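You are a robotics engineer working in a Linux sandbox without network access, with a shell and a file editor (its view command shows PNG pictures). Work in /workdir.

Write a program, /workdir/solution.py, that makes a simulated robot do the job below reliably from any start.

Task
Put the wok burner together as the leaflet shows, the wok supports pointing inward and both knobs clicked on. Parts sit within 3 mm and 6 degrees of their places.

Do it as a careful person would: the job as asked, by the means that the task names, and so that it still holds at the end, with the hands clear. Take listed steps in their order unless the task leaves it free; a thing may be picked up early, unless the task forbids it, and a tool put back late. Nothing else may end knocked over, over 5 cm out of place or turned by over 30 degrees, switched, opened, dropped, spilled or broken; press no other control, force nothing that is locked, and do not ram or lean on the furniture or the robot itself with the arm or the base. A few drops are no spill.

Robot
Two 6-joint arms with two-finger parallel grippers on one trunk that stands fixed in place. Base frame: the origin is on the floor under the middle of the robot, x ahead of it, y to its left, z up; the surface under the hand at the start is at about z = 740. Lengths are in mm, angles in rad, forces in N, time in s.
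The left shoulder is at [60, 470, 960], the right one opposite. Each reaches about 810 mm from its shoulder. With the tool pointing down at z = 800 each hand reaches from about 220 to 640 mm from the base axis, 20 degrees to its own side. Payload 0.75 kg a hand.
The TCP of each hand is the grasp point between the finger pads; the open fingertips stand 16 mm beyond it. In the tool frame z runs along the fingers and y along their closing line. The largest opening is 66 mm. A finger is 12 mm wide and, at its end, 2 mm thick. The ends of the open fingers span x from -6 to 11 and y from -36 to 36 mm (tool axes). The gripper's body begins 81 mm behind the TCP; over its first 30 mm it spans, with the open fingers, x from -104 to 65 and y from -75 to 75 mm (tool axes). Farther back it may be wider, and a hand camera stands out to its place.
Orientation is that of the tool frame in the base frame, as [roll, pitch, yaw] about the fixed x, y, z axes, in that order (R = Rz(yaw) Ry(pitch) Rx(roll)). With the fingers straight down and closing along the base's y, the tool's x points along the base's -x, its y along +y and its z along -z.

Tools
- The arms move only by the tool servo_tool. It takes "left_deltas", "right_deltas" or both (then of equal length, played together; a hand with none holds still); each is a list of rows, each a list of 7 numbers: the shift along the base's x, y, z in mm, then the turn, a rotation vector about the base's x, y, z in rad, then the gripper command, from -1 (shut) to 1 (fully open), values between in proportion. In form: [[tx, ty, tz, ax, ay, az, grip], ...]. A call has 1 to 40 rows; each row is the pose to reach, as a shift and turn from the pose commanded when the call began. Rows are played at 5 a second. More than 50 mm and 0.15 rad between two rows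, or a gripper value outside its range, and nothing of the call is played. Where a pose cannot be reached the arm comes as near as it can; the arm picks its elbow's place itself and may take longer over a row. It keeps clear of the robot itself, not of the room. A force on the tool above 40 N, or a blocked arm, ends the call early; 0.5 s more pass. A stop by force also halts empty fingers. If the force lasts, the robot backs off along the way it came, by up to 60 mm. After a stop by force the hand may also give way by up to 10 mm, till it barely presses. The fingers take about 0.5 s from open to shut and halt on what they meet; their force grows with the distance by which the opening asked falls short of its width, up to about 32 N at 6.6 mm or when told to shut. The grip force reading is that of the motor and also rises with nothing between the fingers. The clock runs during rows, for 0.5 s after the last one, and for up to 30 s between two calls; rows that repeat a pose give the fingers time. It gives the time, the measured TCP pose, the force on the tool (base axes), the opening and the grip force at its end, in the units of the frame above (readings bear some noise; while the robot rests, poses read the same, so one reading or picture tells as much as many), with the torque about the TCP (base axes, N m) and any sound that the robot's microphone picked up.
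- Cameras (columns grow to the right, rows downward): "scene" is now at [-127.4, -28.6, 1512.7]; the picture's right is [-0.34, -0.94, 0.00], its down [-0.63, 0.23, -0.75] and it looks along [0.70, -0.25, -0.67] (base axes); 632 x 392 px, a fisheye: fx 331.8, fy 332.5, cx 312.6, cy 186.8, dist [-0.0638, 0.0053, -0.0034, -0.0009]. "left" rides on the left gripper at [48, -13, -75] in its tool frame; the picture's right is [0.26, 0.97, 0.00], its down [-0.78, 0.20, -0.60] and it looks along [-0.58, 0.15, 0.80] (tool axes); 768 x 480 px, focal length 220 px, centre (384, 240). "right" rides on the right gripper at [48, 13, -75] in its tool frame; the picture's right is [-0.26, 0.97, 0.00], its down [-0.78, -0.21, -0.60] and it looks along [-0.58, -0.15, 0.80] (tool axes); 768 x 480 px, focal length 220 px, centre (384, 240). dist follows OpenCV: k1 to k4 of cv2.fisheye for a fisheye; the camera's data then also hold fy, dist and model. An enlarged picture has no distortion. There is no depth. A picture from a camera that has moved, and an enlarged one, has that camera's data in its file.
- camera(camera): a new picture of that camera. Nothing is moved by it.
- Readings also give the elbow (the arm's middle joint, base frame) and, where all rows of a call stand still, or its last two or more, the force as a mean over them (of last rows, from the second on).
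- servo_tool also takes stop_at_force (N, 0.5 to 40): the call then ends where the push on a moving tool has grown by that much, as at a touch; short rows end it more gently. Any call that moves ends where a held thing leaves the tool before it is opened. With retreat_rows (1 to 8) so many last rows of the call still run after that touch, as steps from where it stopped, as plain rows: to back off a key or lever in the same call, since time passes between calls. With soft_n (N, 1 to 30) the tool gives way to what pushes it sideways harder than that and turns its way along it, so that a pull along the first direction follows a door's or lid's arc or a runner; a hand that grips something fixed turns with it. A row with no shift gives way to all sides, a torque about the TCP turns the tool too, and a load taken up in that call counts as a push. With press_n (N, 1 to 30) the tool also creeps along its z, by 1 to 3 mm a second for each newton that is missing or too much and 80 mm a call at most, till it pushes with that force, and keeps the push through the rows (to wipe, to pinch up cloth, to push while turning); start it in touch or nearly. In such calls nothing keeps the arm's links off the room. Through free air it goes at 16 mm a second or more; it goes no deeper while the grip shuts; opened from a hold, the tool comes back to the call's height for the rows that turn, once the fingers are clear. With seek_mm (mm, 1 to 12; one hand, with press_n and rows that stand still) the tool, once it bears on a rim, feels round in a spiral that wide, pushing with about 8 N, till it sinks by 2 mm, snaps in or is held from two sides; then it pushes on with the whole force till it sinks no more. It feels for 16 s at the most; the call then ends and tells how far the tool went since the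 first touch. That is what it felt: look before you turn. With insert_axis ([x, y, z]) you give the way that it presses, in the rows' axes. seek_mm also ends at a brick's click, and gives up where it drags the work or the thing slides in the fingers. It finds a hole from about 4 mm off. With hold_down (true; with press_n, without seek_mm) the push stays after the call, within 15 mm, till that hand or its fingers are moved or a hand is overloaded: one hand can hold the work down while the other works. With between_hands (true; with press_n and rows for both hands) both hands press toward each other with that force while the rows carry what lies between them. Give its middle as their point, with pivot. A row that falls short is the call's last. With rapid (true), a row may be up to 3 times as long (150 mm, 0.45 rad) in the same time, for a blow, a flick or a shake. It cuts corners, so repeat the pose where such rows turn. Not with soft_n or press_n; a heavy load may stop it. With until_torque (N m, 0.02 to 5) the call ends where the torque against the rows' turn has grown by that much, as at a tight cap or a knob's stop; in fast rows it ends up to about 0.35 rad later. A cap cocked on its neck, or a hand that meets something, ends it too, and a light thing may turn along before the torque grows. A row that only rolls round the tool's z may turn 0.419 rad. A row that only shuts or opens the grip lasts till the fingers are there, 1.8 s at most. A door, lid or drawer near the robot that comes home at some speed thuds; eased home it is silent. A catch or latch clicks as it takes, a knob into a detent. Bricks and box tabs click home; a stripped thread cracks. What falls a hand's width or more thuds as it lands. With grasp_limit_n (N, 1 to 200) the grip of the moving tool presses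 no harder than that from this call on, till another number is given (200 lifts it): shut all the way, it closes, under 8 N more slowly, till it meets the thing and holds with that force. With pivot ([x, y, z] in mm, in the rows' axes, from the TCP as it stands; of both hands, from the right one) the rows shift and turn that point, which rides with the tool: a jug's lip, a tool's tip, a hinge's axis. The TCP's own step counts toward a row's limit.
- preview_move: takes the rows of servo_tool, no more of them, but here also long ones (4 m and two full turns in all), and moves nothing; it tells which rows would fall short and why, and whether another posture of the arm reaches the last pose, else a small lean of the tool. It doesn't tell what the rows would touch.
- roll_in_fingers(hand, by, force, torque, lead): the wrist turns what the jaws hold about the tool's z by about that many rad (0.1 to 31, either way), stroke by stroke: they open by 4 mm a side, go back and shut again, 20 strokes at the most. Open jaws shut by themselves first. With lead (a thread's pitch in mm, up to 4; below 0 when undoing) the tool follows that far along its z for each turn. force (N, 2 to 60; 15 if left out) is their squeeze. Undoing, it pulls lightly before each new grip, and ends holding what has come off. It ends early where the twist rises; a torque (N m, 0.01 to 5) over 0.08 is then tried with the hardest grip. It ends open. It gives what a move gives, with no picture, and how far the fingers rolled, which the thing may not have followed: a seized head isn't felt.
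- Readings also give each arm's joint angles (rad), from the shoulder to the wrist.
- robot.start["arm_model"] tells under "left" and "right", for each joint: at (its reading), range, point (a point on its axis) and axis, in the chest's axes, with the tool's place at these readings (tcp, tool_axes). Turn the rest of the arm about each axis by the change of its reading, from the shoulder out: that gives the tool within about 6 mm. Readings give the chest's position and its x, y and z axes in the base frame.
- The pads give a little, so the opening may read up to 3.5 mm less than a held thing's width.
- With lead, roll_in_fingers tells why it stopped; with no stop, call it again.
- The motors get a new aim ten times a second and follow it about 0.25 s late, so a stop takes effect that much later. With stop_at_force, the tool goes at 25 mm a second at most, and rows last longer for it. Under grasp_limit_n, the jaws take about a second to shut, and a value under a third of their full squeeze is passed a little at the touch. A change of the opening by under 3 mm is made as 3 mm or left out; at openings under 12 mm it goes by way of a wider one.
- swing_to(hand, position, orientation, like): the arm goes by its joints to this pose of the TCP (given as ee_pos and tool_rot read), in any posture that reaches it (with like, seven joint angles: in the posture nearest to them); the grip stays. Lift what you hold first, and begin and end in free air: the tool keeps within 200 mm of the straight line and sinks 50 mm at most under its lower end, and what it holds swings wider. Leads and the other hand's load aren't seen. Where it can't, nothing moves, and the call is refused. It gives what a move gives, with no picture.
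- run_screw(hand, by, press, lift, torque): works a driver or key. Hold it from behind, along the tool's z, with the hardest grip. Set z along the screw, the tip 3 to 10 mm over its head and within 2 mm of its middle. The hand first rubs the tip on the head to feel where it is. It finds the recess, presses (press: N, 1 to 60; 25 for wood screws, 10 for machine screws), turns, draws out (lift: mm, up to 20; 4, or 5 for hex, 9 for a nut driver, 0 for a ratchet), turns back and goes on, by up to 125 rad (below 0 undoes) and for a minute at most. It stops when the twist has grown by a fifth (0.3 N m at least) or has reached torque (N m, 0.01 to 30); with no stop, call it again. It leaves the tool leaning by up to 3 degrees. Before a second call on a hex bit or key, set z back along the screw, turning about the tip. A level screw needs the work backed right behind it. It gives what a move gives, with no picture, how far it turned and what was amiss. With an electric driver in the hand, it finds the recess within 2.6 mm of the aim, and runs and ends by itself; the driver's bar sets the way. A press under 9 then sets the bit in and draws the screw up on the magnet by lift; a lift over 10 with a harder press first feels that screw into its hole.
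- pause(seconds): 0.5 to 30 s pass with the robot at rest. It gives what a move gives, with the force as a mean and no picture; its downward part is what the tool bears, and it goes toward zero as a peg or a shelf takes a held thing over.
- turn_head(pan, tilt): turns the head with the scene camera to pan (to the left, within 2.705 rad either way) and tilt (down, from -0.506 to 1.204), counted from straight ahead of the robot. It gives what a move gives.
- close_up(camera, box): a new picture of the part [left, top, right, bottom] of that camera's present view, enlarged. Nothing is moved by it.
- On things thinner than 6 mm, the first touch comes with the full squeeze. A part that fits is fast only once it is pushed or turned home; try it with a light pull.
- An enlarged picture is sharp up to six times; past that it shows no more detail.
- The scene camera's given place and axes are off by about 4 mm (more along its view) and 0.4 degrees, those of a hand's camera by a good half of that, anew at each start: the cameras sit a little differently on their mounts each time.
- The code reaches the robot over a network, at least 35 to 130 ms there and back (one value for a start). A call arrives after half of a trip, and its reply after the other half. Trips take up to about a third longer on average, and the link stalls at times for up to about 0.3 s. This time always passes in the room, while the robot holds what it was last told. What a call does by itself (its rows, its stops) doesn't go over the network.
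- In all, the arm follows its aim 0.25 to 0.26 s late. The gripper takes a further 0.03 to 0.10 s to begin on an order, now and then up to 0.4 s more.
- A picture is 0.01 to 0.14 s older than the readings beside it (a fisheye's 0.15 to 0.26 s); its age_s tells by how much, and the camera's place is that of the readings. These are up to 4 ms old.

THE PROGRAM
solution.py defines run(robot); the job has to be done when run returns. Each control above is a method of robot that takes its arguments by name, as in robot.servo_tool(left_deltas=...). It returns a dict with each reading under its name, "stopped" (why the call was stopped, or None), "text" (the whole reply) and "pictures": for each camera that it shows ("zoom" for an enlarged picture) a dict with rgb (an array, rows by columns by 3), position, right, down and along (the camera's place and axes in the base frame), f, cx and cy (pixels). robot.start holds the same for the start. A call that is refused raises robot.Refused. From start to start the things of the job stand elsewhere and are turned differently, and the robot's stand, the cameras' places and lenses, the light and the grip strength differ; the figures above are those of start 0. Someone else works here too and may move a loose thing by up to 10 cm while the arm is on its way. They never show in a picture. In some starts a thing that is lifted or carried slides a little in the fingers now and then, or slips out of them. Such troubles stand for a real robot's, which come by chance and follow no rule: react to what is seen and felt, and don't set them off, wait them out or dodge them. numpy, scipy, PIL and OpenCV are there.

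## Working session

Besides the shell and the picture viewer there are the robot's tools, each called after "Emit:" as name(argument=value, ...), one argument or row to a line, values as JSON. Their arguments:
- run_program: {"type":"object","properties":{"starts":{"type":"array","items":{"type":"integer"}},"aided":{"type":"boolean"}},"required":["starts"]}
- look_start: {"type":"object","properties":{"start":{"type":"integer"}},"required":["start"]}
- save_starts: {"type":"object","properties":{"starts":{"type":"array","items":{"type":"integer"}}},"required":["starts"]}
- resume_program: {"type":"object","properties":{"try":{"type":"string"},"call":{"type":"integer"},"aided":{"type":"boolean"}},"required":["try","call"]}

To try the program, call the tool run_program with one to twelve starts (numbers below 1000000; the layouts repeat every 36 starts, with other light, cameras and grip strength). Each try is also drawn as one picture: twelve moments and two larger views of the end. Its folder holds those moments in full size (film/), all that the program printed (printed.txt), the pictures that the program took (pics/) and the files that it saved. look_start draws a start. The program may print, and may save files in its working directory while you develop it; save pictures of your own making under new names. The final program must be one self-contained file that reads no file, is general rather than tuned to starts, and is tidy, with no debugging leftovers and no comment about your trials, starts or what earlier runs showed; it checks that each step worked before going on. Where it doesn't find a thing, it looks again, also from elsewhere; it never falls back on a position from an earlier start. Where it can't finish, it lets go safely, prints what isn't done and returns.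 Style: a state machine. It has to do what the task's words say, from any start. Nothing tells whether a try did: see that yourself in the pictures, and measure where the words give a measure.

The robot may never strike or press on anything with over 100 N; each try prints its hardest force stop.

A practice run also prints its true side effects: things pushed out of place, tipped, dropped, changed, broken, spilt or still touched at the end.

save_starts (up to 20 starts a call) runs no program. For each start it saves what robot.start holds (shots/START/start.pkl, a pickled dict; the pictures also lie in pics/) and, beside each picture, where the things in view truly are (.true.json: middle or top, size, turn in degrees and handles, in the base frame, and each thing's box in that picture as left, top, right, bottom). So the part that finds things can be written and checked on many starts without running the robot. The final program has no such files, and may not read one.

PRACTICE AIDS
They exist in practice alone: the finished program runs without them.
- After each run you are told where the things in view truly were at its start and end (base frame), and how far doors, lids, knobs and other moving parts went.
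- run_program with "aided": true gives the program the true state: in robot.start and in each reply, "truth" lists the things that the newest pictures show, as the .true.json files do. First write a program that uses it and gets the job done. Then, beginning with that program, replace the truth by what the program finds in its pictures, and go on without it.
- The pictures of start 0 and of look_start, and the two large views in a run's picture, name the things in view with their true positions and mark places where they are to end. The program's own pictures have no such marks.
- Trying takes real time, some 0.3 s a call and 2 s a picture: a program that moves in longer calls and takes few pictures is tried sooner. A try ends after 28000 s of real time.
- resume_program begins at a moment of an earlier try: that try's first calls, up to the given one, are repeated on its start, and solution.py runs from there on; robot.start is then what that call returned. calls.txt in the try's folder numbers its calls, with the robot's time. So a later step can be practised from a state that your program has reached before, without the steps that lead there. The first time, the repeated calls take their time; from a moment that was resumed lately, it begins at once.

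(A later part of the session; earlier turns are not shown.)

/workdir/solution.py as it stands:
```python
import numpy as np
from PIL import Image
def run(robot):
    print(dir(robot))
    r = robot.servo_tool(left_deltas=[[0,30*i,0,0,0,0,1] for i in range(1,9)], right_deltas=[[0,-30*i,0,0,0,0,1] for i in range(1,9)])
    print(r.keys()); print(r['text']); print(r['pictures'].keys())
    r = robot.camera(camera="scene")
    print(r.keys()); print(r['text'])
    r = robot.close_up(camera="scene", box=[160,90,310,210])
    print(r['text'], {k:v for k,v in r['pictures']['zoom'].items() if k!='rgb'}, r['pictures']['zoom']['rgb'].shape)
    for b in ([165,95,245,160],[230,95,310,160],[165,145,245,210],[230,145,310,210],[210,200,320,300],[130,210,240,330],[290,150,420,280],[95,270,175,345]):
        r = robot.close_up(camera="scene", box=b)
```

View /workdir/v/a.png

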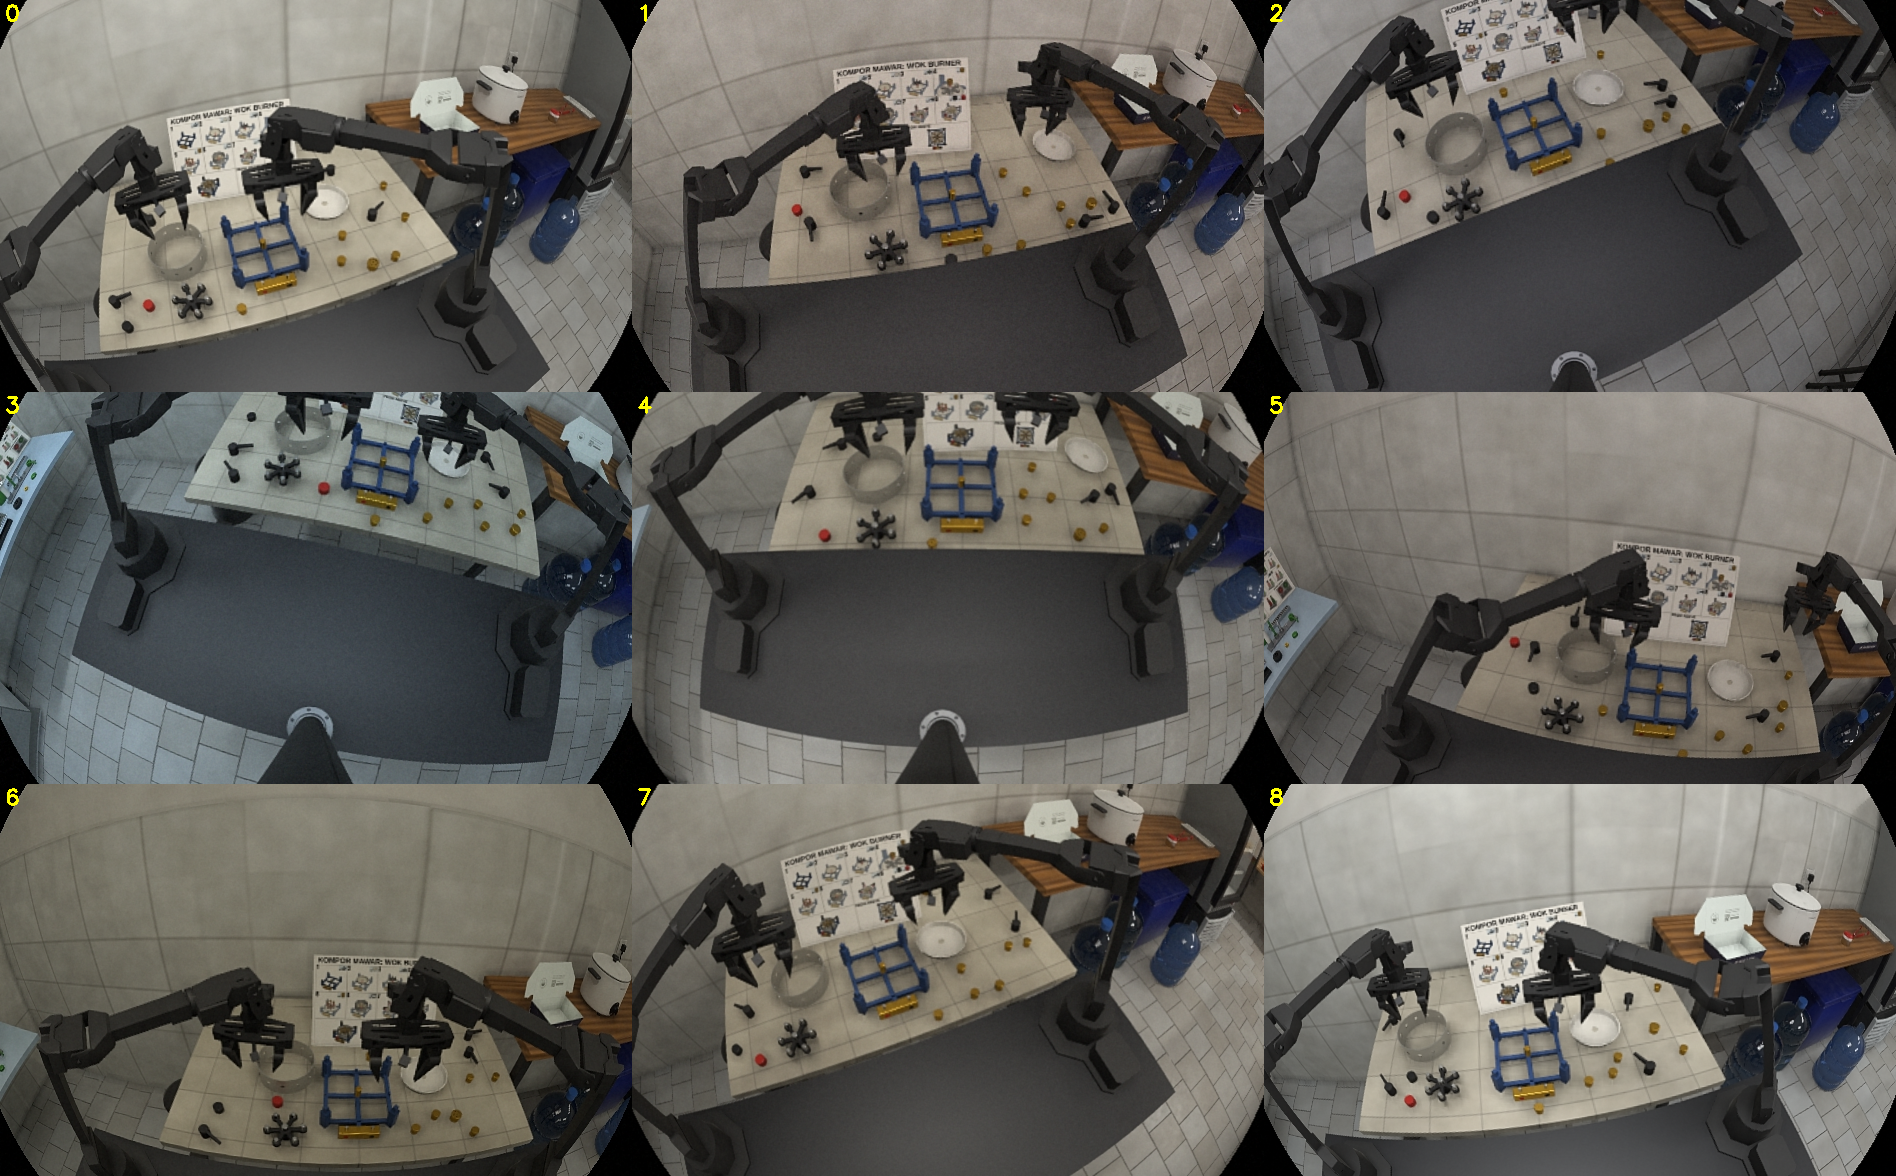

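View /workdir/v/b.png

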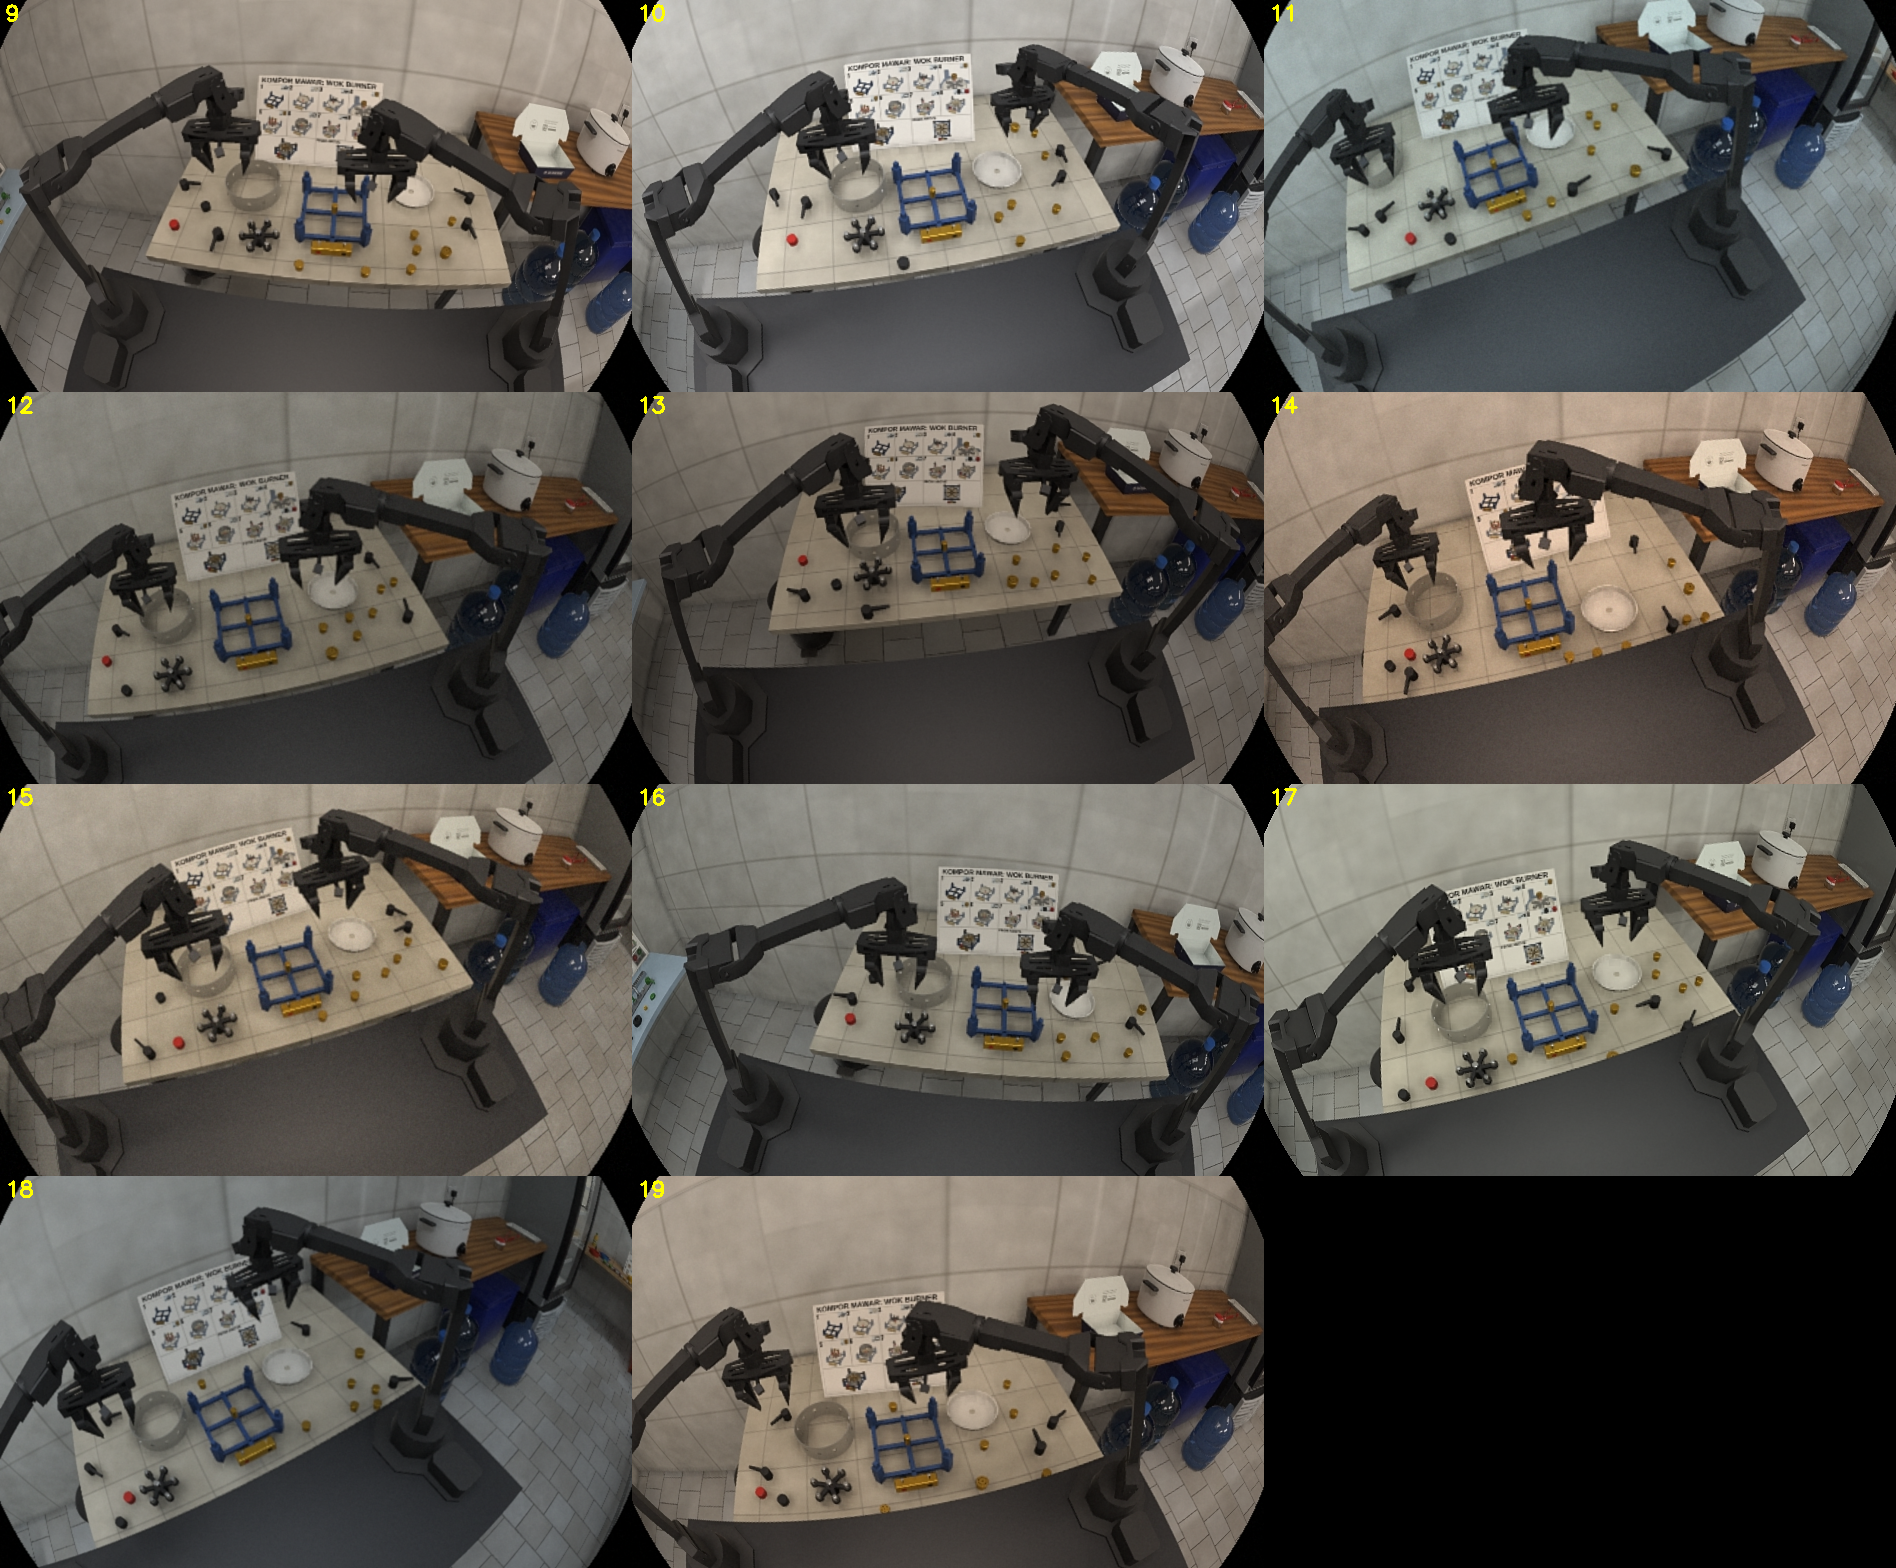

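```bash
cd /workdir; python3 - <<'EOF'
import json, numpy as np, cv2
from collections import defaultdict
D=defaultdict(list)
img=np.full((700,1300,3),255,np.uint8)
col={'enamel drip pan':(200,200,0),'burner head':(0,0,0),'small flame cap':(0,200,255),'large flame cap':(0,120,200),'wind ring':(128,128,128),'wok support':(255,0,255),'red valve knob':(0,0,255),'black valve knob':(0,120,0)}
for s in range(20):
    T={}
    for c in ('scene','left','right'):
        for t in json.load(open(f'shots/{s}/pics/000_{c}.true.json'))['things']:
            T[(t['name'],tuple(t['centre']))]=t
    print(s,len(T), [(t['name'],t['foot_top_z'],t['tilt']) for t in T.values() if t['tilt'] or abs(t['foot_top_z'][0]-740)>0.5][:3])
    for t in T.values():
        D[t['name']].append(t['centre']+t['size']+[t['yaw']])
        cv2.circle(img,(int(650-t['centre'][1]),int(850-t['centre'][0])),5,col.get(t['name'],(255,0,0)),-1)
for k,v in D.items():
    v=np.array(v); print(k,len(v),v.min(0),v.max(0))
for sy in (470,-470):
    for r in (400,600,700): cv2.circle(img,(650-sy,850-60),r,(200,200,200),1)
cv2.imwrite('v/a.png',img)
EOF
```

```text
0 16 []
1 16 []
2 16 []
3 16 []
4 16 []
5 16 []
6 16 []
7 16 []
8 16 []
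9 16 []
10 16 []
11 16 []
12 16 []
13 16 []
14 16 []
15 16 []
16 16 []
17 16 []
18 16 []
19 16 []
enamel drip pan 20 [ 347. -539.  749.  156.  156.   18. -169.] [ 641. -209.  749.  156.  156.   18.  122.]
burner head 20 [ 263.   51.  767.  114.  102.   55. -179.] [480. 257. 767. 114. 102.  55. 154.]
small flame cap 117 [ 218. -618.  752.   26.   26.   25. -180.] [708.  86. 752.  26.  26.  25. 180.]
large flame cap 20 [ 209. -614.  752.   34.   34.   25. -157.] [ 760. -194.  752.   34.   34.   25.  179.]
wind ring 20 [ 441.   65.  770.  174.  174.   60. -176.] [701. 340. 770. 174. 174.  60. 178.]
wok support 80 [ 232. -625.  757.   79.   30.   34. -179.] [755. 490. 757.  79.  30.  34. 178.]
red valve knob 20 [ 260.  102.  751.   32.   32.   22. -139.] [590. 484. 751.  32.  32.  22. 142.]
black valve knob 20 [ 224. -105.  751.   32.   32.   22. -174.] [647. 406. 751.  32.  32.  22. 170.]
burner frame 3 [ 390. -145.  785.  211.  244.   90.  -90.] [440.   5. 785. 211. 244.  90. -90.]
```

View /workdir/v/a.png

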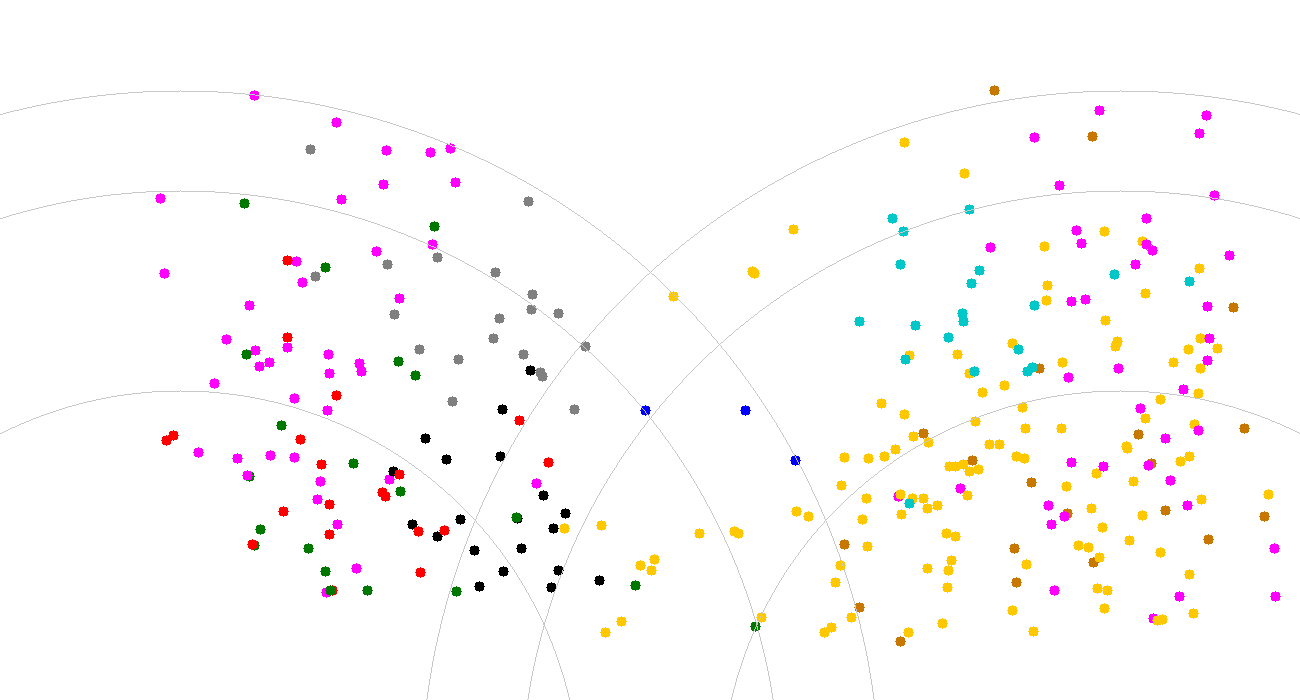

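```bash
cd /workdir; cat > an1.py <<'EOF'
import json, pickle, numpy as np
from scipy.spatial.transform import Rotation as Rot
from scipy.optimize import least_squares
np.set_printoptions(precision=2,suppress=True,linewidth=160)
def cyl(c,r,z0,z1):
    a=np.linspace(0,2*np.pi,36)
    return np.vstack([np.c_[c[0]+r*np.cos(a),c[1]+r*np.sin(a),np.full(36,z)] for z in (z0,z1)])
for s in range(20):
    d=pickle.load(open(f'shots/{s}/start.pkl','rb'))
    for h in ('left','right'):
        p=d['pictures'][h]
        T=json.load(open(f'shots/{s}/pics/000_{h}.true.json'))['things']
        T=[t for t in T if ('cap' in t['name'] or 'knob' in t['name'] or 'ring' in t['name'] or 'pan' in t['name']) and min(t['box'])>2 and t['box'][2]<765]
        R0=np.array([p['right'],p['down'],p['along']]).T; p0=np.array(p['position'])
        def res(x):
            R=Rot.from_rotvec(x[3:]).as_matrix()@R0; o=[]
            for t in T:
                q=(cyl(t['centre'],t['size'][0]/2,*t['foot_top_z'])-p0-x[:3])@R
                uv=q[:,:2]/q[:,2:]*p['f']+[p['cx'],p['cy']]
                o+=list(np.r_[uv.min(0),uv.max(0)]-t['box'])
            return np.r_[o,x[:3]/30]
        if len(T)<4: continue
        r=least_squares(res,np.zeros(6),loss='cauchy',f_scale=1.5)
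        Rt=Rot.from_euler('xyz',d[h+'_tool_rot']).as_matrix()
        dR=Rot.from_rotvec(r.x[3:]).as_matrix()
        tcp=p0+r.x[:3]+dR@(np.array(d[h+'_ee_pos'])-p0)
        print(s,h,len(T),'cam',r.x[:3],'rot',np.degrees(r.x[3:]),'tcp',tcp-d[h+'_ee_pos'],'med %.2f'%np.median(abs(r.fun)))
EOF
python3 an1.py
```

```text
Traceback (most recent call last):
  File "/workdir/an1.py", line 13, in <module>
    T=[t for t in T if ('cap' in t['name'] or 'knob' in t['name'] or 'ring' in t['name'] or 'pan' in t['name']) and min(t['box'])>2 and t['box'][2]<765]
                                                                                                                        ~^^^^^^^
KeyError: 'box'
```

```bash
cd /workdir; sed -i "s/T=\[t for t in T if (/T=[t for t in T if 'box' in t and (/" an1.py; python3 an1.py; grep -l "burner frame" shots/*/pics/*.true.json | head; python3 - <<'EOF'
import json,glob
for f in sorted(glob.glob('/workdir/shots/*/pics/*.true.json')):
    d=json.load(open(f))
    for t in d['things']:
        if t['name']=='burner frame' : print(f,t)
print(d.keys())
print(json.load(open('/workdir/shots/0/pics/000_left.true.json')))
EOF
```

```text
0 left 7 cam [4.05 7.27 9.12] rot [-2.31  4.14  2.8 ] tcp [-2.13  6.29  5.47] med 0.45
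0 right 9 cam [ 1.62 -1.12  2.29] rot [ 2.46  2.02 -2.38] tcp [-1.56  0.28  0.19] med 0.73
1 right 6 cam [1.92 2.4  2.2 ] rot [ 1.53  1.57 -1.97] tcp [-0.62  2.85  0.58] med 0.73
2 right 6 cam [ 4.04 -3.49 -0.67] rot [-2.74 -1.34  0.39] tcp [ 5.9  -6.76  1.14] med 0.32
3 left 9 cam [4.84 4.79 5.42] rot [-0.84  3.41 -1.74] tcp [0.68 2.31 2.57] med 0.71
3 right 8 cam [-1.17  0.94 -1.57] rot [-2.57 -0.71  2.23] tcp [ 0.29 -0.53 -0.35] med 0.58
4 left 8 cam [-1.05  3.87  8.92] rot [-3.37  3.49  0.07] tcp [-5.75 -0.6   5.56] med 0.47
4 right 8 cam [-3.26  1.36 -0.55] rot [-0.72  0.4   1.5 ] tcp [-3.46  1.64 -0.72] med 0.60
6 right 10 cam [ 1.59 -3.99  4.07] rot [1.45 2.26 0.06] tcp [-1.42 -2.01  1.92] med 0.59
7 left 7 cam [ 4.19 10.61  4.06] rot [ 0.65  2.24 -3.37] tcp [1.93 8.73 2.37] med 0.37
7 right 8 cam [ 0.7   5.19 -4.52] rot [-1.3  -1.76  1.49] tcp [ 3.36  4.75 -2.73] med 0.70
8 right 6 cam [ 2.05 -0.9   1.51] rot [-0.97  1.22 -2.38] tcp [-0.19 -4.04  0.82] med 0.69
9 left 6 cam [-0.95  1.11  0.82] rot [ 0.29 -1.68  0.48] tcp [1.11 1.89 2.3 ] med 0.36
9 right 10 cam [-1.02  0.47 -3.65] rot [-1.11 -1.71  3.21] tcp [ 1.9   1.77 -1.95] med 0.62
10 left 6 cam [ 0.19 -2.39  4.58] rot [-0.27 -0.27 -1.39] tcp [ 0.85 -3.89  4.74] med 0.25
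10 right 6 cam [-2.36 -5.48 -1.68] rot [-0.23 -0.61  7.12] tcp [-0.23  0.27 -1.12] med 0.55
11 left 6 cam [2.67 9.06 1.04] rot [ 0.32  3.07 -4.24] tcp [-0.59  6.11 -1.34] med 0.29
11 right 8 cam [ 1.54 -2.83  2.1 ] rot [ 0.75  2.3  -3.67] tcp [-2.44 -4.68  0.13] med 0.40
12 right 6 cam [ 0.73 -1.24  3.06] rot [ 2.67 -0.79 -4.81] tcp [ 0.72 -1.7   3.13] med 0.48
13 left 6 cam [6.4  5.81 7.74] rot [-1.32  3.41 -0.36] tcp [1.91 3.77 4.78] med 0.42
13 right 9 cam [-6.27 -2.42 -3.2 ] rot [ 1.51 -0.71  3.89] tcp [-4.59  2.8  -2.9 ] med 0.53
14 right 10 cam [-0.4  -4.39  1.79] rot [-0.31  0.32 -2.11] tcp [-1.39 -6.52  1.61] med 0.67
15 left 8 cam [-3.43 -1.86  6.28] rot [-1.23 -0.21  2.44] tcp [-3.77 -1.47  6.14] med 0.45
15 right 10 cam [ 0.1  -3.35 -0.42] rot [-2.27 -0.9   5.7 ] tcp [ 2.53 -1.48  0.84] med 0.70
16 left 5 cam [9.8  5.19 1.33] rot [1.21 3.68 1.86] tcp [ 4.4   8.23 -1.18] med 0.40
16 right 8 cam [ 2.57 -2.18  0.65] rot [-2.12  1.    2.76] tcp [ 1.91 -2.7   0.33] med 0.60
17 left 5 cam [13.68  8.7   5.6 ] rot [2.41 3.43 1.8 ] tcp [ 8.64 13.32  3.56] med 0.31
17 right 5 cam [ 8.12 -8.68 13.41] rot [ 1.03  3.09 -2.16] tcp [ 3.46 -8.98 10.75] med 0.46
18 left 5 cam [4.32 3.02 5.73] rot [ 1.82  1.23 -0.1 ] tcp [2.73 5.33 5.16] med 0.39
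18 right 8 cam [ 5.13 -0.08 -6.43] rot [-4.56 -0.68 -0.07] tcp [ 5.99 -6.08 -4.59] med 0.59
19 right 7 cam [ 3.8   5.7  -8.07] rot [-3.82 -4.17 -1.  ] tcp [ 8.86 -0.06 -3.31] med 0.51
shots/10/pics/000_left.true.json
shots/10/pics/000_right.true.json
shots/10/pics/000_scene.true.json
shots/2/pics/000_left.true.json
shots/2/pics/000_right.true.json
shots/2/pics/000_scene.true.json
shots/8/pics/000_left.true.json
shots/8/pics/000_right.true.json
shots/8/pics/000_scene.true.json
/workdir/shots/10/pics/000_left.true.json {'name': 'burner frame', 'centre': [440.0, -95.0, 785.0], 'size': [211.0, 244.0, 90.0], 'yaw': -90.0, 'tilt': 0, 'foot_top_z': [740.0, 830.0], 'box': [115, 47, 324, 249]}
/workdir/shots/10/pics/000_right.true.json {'name': 'burner frame', 'centre': [440.0, -95.0, 785.0], 'size': [211.0, 244.0, 90.0], 'yaw': -90.0, 'tilt': 0, 'foot_top_z': [740.0, 830.0], 'box': [468, 0, 763, 192]}
/workdir/shots/10/pics/000_scene.true.json {'name': 'burner frame', 'centre': [440.0, -95.0, 785.0], 'size': [211.0, 244.0, 90.0], 'yaw': -90.0, 'tilt': 0, 'foot_top_z': [740.0, 830.0], 'box': [260, 153, 345, 244]}
/workdir/shots/2/pics/000_left.true.json {'name': 'burner frame', 'centre': [390.0, -145.0, 785.0], 'size': [211.0, 244.0, 90.0], 'yaw': -90.0, 'tilt': 0, 'foot_top_z': [740.0, 830.0], 'box': [55, 0, 305, 177]}
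/workdir/shots/2/pics/000_right.true.json {'name': 'burner frame', 'centre': [390.0, -145.0, 785.0], 'size': [211.0, 244.0, 90.0], 'yaw': -90.0, 'tilt': 0, 'foot_top_z': [740.0, 830.0], 'box': [412, 0, 616, 201]}
/workdir/shots/2/pics/000_scene.true.json {'name': 'burner frame', 'centre': [390.0, -145.0, 785.0], 'size': [211.0, 244.0, 90.0], 'yaw': -90.0, 'tilt': 0, 'foot_top_z': [740.0, 830.0], 'box': [222, 77, 319, 177]}
/workdir/shots/8/pics/000_left.true.json {'name': 'burner frame', 'centre': [440.0, 5.0, 785.0], 'size': [211.0, 244.0, 90.0], 'yaw': -90.0, 'tilt': 0, 'foot_top_z': [740.0, 830.0], 'box': [83, 0, 283, 171]}
/workdir/shots/8/pics/000_right.true.json {'name': 'burner frame', 'centre': [440.0, 5.0, 785.0], 'size': [211.0, 244.0, 90.0], 'yaw': -90.0, 'tilt': 0, 'foot_top_z': [740.0, 830.0], 'box': [386, 61, 586, 271]}
/workdir/shots/8/pics/000_scene.true.json {'name': 'burner frame', 'centre': [440.0, 5.0, 785.0], 'size': [211.0, 244.0, 90.0], 'yaw': -90.0, 'tilt': 0, 'foot_top_z': [740.0, 830.0], 'box': [224, 226, 307, 319]}
dict_keys(['time_s', 'things'])
{'time_s': 0.0, 'things': [{'name': 'enamel drip pan', 'centre': [580.0, -329.0, 749.0], 'size': [156.0, 156.0, 18.0], 'yaw': -90.0, 'tilt': 0, 'foot_top_z': [740.0, 758.0], 'box': [59, 152, 156, 189]}, {'name': 'burner head', 'centre': [332.0, 133.0, 767.0], 'size': [114.0, 102.0, 55.0], 'yaw': 15.0, 'tilt': 0, 'foot_top_z': [740.0, 795.0], 'box': [368, 94, 440, 179]}, {'name': 'small flame cap', 'centre': [426.0, -544.0, 752.0], 'size': [26.0, 26.0, 25.0], 'yaw': -106.0, 'tilt': 0, 'foot_top_z': [740.0, 765.0]}, {'name': 'small flame cap', 'centre': [303.0, -438.0, 752.0], 'size': [26.0, 26.0, 25.0], 'yaw': 82.0, 'tilt': 0, 'foot_top_z': [740.0, 765.0]}, {'name': 'small flame cap', 'centre': [429.0,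 -325.0, 752.0], 'size': [26.0, 26.0, 25.0], 'yaw': 56.0, 'tilt': 0, 'foot_top_z': [740.0, 765.0], 'box': [67, 93, 105, 115]}, {'name': 'small flame cap', 'centre': [345.0, -287.0, 752.0], 'size': [26.0, 26.0, 25.0], 'yaw': 47.0, 'tilt': 0, 'foot_top_z': [740.0, 765.0], 'box': [74, 27, 116, 55]}, {'name': 'small flame cap', 'centre': [285.0, 10.0, 752.0], 'size': [26.0, 26.0, 25.0], 'yaw': 23.0, 'tilt': 0, 'foot_top_z': [740.0, 765.0], 'box': [317, 60, 338, 84]}, {'name': 'small flame cap', 'centre': [582.0, -549.0, 752.0], 'size': [26.0, 26.0, 25.0], 'yaw': -107.0, 'tilt': 0, 'foot_top_z': [740.0, 765.0]}, {'name': 'large flame cap', 'centre': [302.0, -364.0, 752.0], 'size': [34.0, 34.0, 25.0], 'yaw': -17.0, 'tilt': 0, 'foot_top_z': [740.0, 765.0]}, {'name': 'wind ring', 'centre': [512.0, 157.0, 770.0], 'size': [174.0, 174.0, 60.0], 'yaw': 174.0, 'tilt': 0, 'foot_top_z': [740.0, 800.0], 'box': [334, 192, 430, 285]}, {'name': 'wok support', 'centre': [482.0, -468.0, 757.0], 'size': [79.0, 30.0, 34.0], 'yaw': 119.0, 'tilt': 0, 'foot_top_z': [740.0, 774.0], 'box': [0, 95, 28, 119]}, {'name': 'wok support', 'centre': [713.0, -384.0, 757.0], 'size': [79.0, 30.0, 34.0], 'yaw': -79.0, 'tilt': 0, 'foot_top_z': [740.0, 774.0]}, {'name': 'wok support', 'centre': [700.0, 264.0, 757.0], 'size': [79.0, 30.0, 34.0], 'yaw': -141.0, 'tilt': 0, 'foot_top_z': [740.0, 774.0], 'box': [391, 293, 407, 323]}, {'name': 'wok support', 'centre': [393.0, 356.0, 757.0], 'size': [79.0, 30.0, 34.0], 'yaw': 103.0, 'tilt': 0, 'foot_top_z': [740.0, 774.0], 'box': [484, 203, 530, 225]}, {'name': 'red valve knob', 'centre': [358.0, 268.0, 751.0], 'size': [32.0, 32.0, 22.0], 'yaw': -78.0, 'tilt': 0, 'foot_top_z': [740.0, 762.0], 'box': [458, 169, 481, 190]}, {'name': 'black valve knob', 'centre': [302.0,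 342.0, 751.0], 'size': [32.0, 32.0, 22.0], 'yaw': -91.0, 'tilt': 0, 'foot_top_z': [740.0, 762.0], 'box': [513, 150, 540, 172]}]}
```

```bash
cd /workdir; cat > lib0.py <<'EOF'
import numpy as np, cv2, pickle, os
from scipy.spatial.transform import Rotation as Rot
np.set_printoptions(precision=2,suppress=True,linewidth=200)
def rv(v): return Rot.from_rotvec(v).as_matrix()
def lg(R): return Rot.from_matrix(R).as_rotvec()
SH={'left':np.array([60,470,960.]),'right':np.array([60,-470,960.])}
def toolR(az,lean,roll=0.):
    R0=np.diag([-1.,1,-1])
    return rv([0,0,az])@rv([0,-lean,0])@R0@rv([0,0,roll])
def radial(h,p,lean,roll=0.):
    d=np.asarray(p,float)-SH[h]; return toolR(np.arctan2(d[1],d[0]),np.radians(lean),np.radians(roll))
class R_:
    def __init__(s,robot):
        s.robot=robot; s.r=robot.start; s.grip={'left':1.,'right':1.}; s.log=[]
    def pose(s,h): return np.array(s.r[h+'_ee_pos']),Rot.from_euler('xyz',s.r[h+'_tool_rot']).as_matrix()
    def servo(s,h,rows,**k):
        s.r=s.robot.servo_tool(**{h+'_deltas':[[float(x) for x in r] for r in rows]},**k)
        if s.r['stopped']: print('STOPPED',s.r['stopped'])
        return s.r
    def step(s,h,d,a=(0,0,0),n=None,hold=0,v=35,**k):
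        d=np.array(d,float);a=np.array(a,float)
        n=n or int(max(1,np.ceil(np.linalg.norm(d)/v),np.ceil(np.linalg.norm(a)/0.12)))
        return s.servo(h,[np.r_[d*min(i,n)/n,a*min(i,n)/n,s.grip[h]] for i in range(1,n+1+hold)],**k)
    def go(s,h,p,R=None,it=1,**k):
        for i in range(it):
            p0,R0=s.pose(h)
            s.step(h,np.array(p)-p0,(0,0,0) if R is None else lg(R@R0.T),**k)
        p0,R0=s.pose(h)
        return np.array(p)-p0,(np.zeros(3) if R is None else np.degrees(lg(R@R0.T)))
    def fingers(s,h,g,**k):
        s.grip[h]=g; return s.step(h,[0,0,0],**k)
    def pic(s,cam,box=None,tag=''):
        r=s.robot.camera(camera=cam) if box is None else s.robot.close_up(camera=cam,box=[float(x) for x in box])
        p=list(r['pictures'].values())[0]
        s.log.append(dict(tag=tag,cam=cam,box=box,pic=p,state={k:v for k,v in s.r.items() if k not in('pictures','truth')},truth=r.get('truth')))
        return p
    def save(s): pickle.dump(s.log,open('log.pkl','wb'))
    def show(s,h,t=''):
        r=s.r; print(t,r['t'],np.array(r[h+'_ee_pos']),np.degrees(r[h+'_tool_rot']),'F',r[h+'_force'],'T',r[h+'_torque'],'gap',r[h+'_finger_gap'],r[h+'_finger_force'],'q',r[h+'_joint angles'])
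EOF
cat > head.txt <<'EOF'
EOF
cat > exp.py <<'EOF'
import time
def run(robot):
    print(os.getcwd(), os.listdir('.'), os.path.exists('/workdir/lib0.py'))
    b=R_(robot); h='right'
    P=np.array([450,-100,900.])
    t0=time.time()
    for i in range(5):
        print(b.go(h,P,radial(h,P,25))); b.show(h)
    print('real',time.time()-t0)
    for ax in range(3):
        for sgn in (1,-1):
            for i in range(8):
                d=np.zeros(3); d[ax]=sgn*1.0
                b.step(h,d); b.show(h,f'ax{ax} {sgn}')
    print('real',time.time()-t0)
    print(b.r['text'])
EOF
cat lib0.py exp.py > solution.py
```

```text
(no output)
```

Emit:
run_program(
  starts=[0],
)

```text
start 0: the program ran to its end; ended at 46 s after 53 calls; force stops 0; side effects: none; picture: runs/003_start0/film.png
truly, at the start (base frame, mm): enamel drip pan middle [580.0, -329.0, 749.0], turned -90.0 degrees; burner head middle [332.0, 133.0, 767.0], turned 15.0 degrees; small flame cap middle [426.0, -544.0, 752.0], turned -106.0 degrees; small flame cap middle [303.0, -438.0, 752.0], turned 82.0 degrees; small flame cap middle [429.0, -325.0, 752.0], turned 56.0 degrees; small flame cap middle [345.0, -287.0, 752.0], turned 47.0 degrees; small flame cap middle [285.0, 10.0, 752.0], turned 23.0 degrees; small flame cap middle [582.0, -549.0, 752.0], turned -107.0 degrees; large flame cap middle [302.0, -364.0, 752.0], turned -17.0 degrees; wind ring middle [512.0, 157.0, 770.0], turned 174.0 degrees; wok support middle [482.0, -468.0, 757.0], turned 119.0 degrees; wok support middle [713.0, -384.0, 757.0], turned -79.0 degrees; wok support middle [700.0, 264.0, 757.0], turned -141.0 degrees; wok support middle [393.0, 356.0, 757.0], turned 103.0 degrees; red valve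 knob middle [358.0, 268.0, 751.0], turned -78.0 degrees; black valve knob middle [302.0, 342.0, 751.0], turned -91.0 degrees
truly, at the end (base frame, mm): enamel drip pan middle [580.0, -329.0, 749.0], turned -90.0 degrees; burner head middle [332.0, 133.0, 767.0], turned 15.0 degrees; small flame cap middle [426.0, -544.0, 752.0], turned -106.0 degrees; small flame cap middle [303.0, -438.0, 752.0], turned 82.0 degrees; small flame cap middle [429.0, -325.0, 752.0], turned 56.0 degrees; small flame cap middle [345.0, -287.0, 752.0], turned 47.0 degrees; small flame cap middle [285.0, 10.0, 752.0], turned 23.0 degrees; small flame cap middle [582.0, -549.0, 752.0], turned -107.0 degrees; large flame cap middle [302.0, -364.0, 752.0], turned -17.0 degrees; wind ring middle [512.0, 157.0, 770.0], turned 174.0 degrees; wok support middle [482.0, -468.0, 757.0], turned 119.0 degrees; wok support middle [713.0, -384.0, 757.0], turned -79.0 degrees; wok support middle [700.0, 264.0, 757.0], turned -141.0 degrees; wok support middle [393.0, 356.0, 757.0], turned 103.0 degrees; red valve knob middle [358.0, 268.0, 751.0], turned -78.0 degrees; black valve knob middle [302.0, 342.0, 751.0], turned -91.0 degrees
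0.9, -4.9] T [0.21, -0.3, 0.02] gap 66.0 0.0 q [0.766, 0.452, 0.0, 1.545, -0.005, 0.721, 0.005]
ax2 1 38.2 [449.  -95.9 898.4] [-179.79   24.29 -136.08] F [1.8, 2.3, -4.8] T [0.23, -0.22, 0.0] gap 66.0 0.0 q [0.766, 0.45, 0.0, 1.545, -0.005, 0.723, 0.005]
ax2 1 39.0 [448.8 -96.5 898.2] [-179.79   24.12 -136.08] F [-0.2, 1.0, -5.1] T [0.24, -0.28, -0.01] gap 66.0 0.0 q [0.766, 0.45, 0.0, 1.545, -0.005, 0.726, 0.003]
ax2 -1 39.8 [448.9 -96.5 898.4] [-179.79   24.12 -136.08] F [0.5, 2.3, -5.0] T [0.23, -0.3, 0.0] gap 66.0 0.0 q [0.766, 0.45, 0.0, 1.545, -0.005, 0.726, 0.003]
ax2 -1 40.7 [449.  -96.5 898.7] [-179.79   24.24 -136.08] F [2.2, 3.3, -2.5] T [-0.05, 0.02, 0.01] gap 66.0 0.1 q [0.766, 0.45, 0.0, 1.545, -0.005, 0.726, 0.003]
ax2 -1 41.5 [449.3 -96.4 899. ] [-179.79   24.24 -136.08] F [5.3, 5.4, -0.9] T [-0.27, 0.16, 0.0] gap 66.0 0.0 q [0.766, 0.45, 0.0, 1.545, -0.005, 0.726, 0.003]
ax2 -1 42.4 [449.6 -96.2 899.3] [-179.79   24.29 -136.08] F [2.0, 2.3, 1.0] T [-0.31, 0.26, 0.01] gap 66.0 0.1 q [0.766, 0.45, 0.0, 1.545, -0.005, 0.724, 0.003]
ax2 -1 43.2 [450.1 -96.  899.5] [-179.79   24.47 -136.13] F [6.9, 6.8, 1.6] T [-0.3, 0.28, 0.0] gap 66.0 0.1 q [0.766, 0.45, 0.0, 1.545, -0.005, 0.721, 0.003]
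ax2 -1 44.0 [450.2 -96.  899.5] [-179.79   24.58 -136.08] F [4.5, 5.9, 1.1] T [-0.3, 0.25, 0.0] gap 66.0 0.1 q [0.766, 0.449, 0.0, 1.545, -0.005, 0.719, 0.003]
ax2 -1 44.9 [450.4 -96.  899.6] [-179.79   24.69 -136.08] F [2.4, 3.5, 0.8] T [-0.31, 0.27, 0.01] gap 66.0 0.0 q [0.764, 0.449, 0.0, 1.545, -0.003, 0.717, 0.002]
ax2 -1 45.7 [450.4 -96.1 899.5] [-179.79   24.69 -136.08] F [4.0, 4.7, 1.6] T [-0.3, 0.27, 0.0] gap 66.0 0.0 q [0.764, 0.449, 0.0, 1.545, -0.003, 0.717, 0.002]
real 40.72125244140625
t: 45.7
left_ee_pos: [338.7, 102.6, 1047.7]
left_tool_rot: [3.13, -0.007, 3.138]
left_force: [-0.4, 0.3, 0.6]
left_torque: [-0.05, 0.0, -0.03]
left_finger_gap: 66.0
left_finger_force: 0.2
left_joint angles: [0.923, 0.375, 0.0, 1.094, 0.0, 1.686, 0.918]
left_elbow: [160.1, 338.0, 1217.2]
right_ee_pos: [450.4, -96.1, 899.5]
right_tool_rot: [-3.138, 0.431, -2.375]
right_force: [4.0, 4.7, 1.6]
right_torque: [-0.3, 0.27, 0.0]
right_finger_gap: 66.0
right_finger_force: 0.0
right_joint angles: [0.764, 0.449, 0.0, 1.545, -0.003, 0.717, 0.002]
right_elbow: [193.1, -343.1, 1203.9]
right joints allow a turn about the tool's z of: [2.967, -2.967]
chest position: [-0.0, 0.1, 959.9]
chest axes: [[1.0, 0.0, 0.0], [0.0, 1.0, 0.0], [0.0, 0.0, 1.0]]
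head pan, tilt: [-0.346, 0.73]
```

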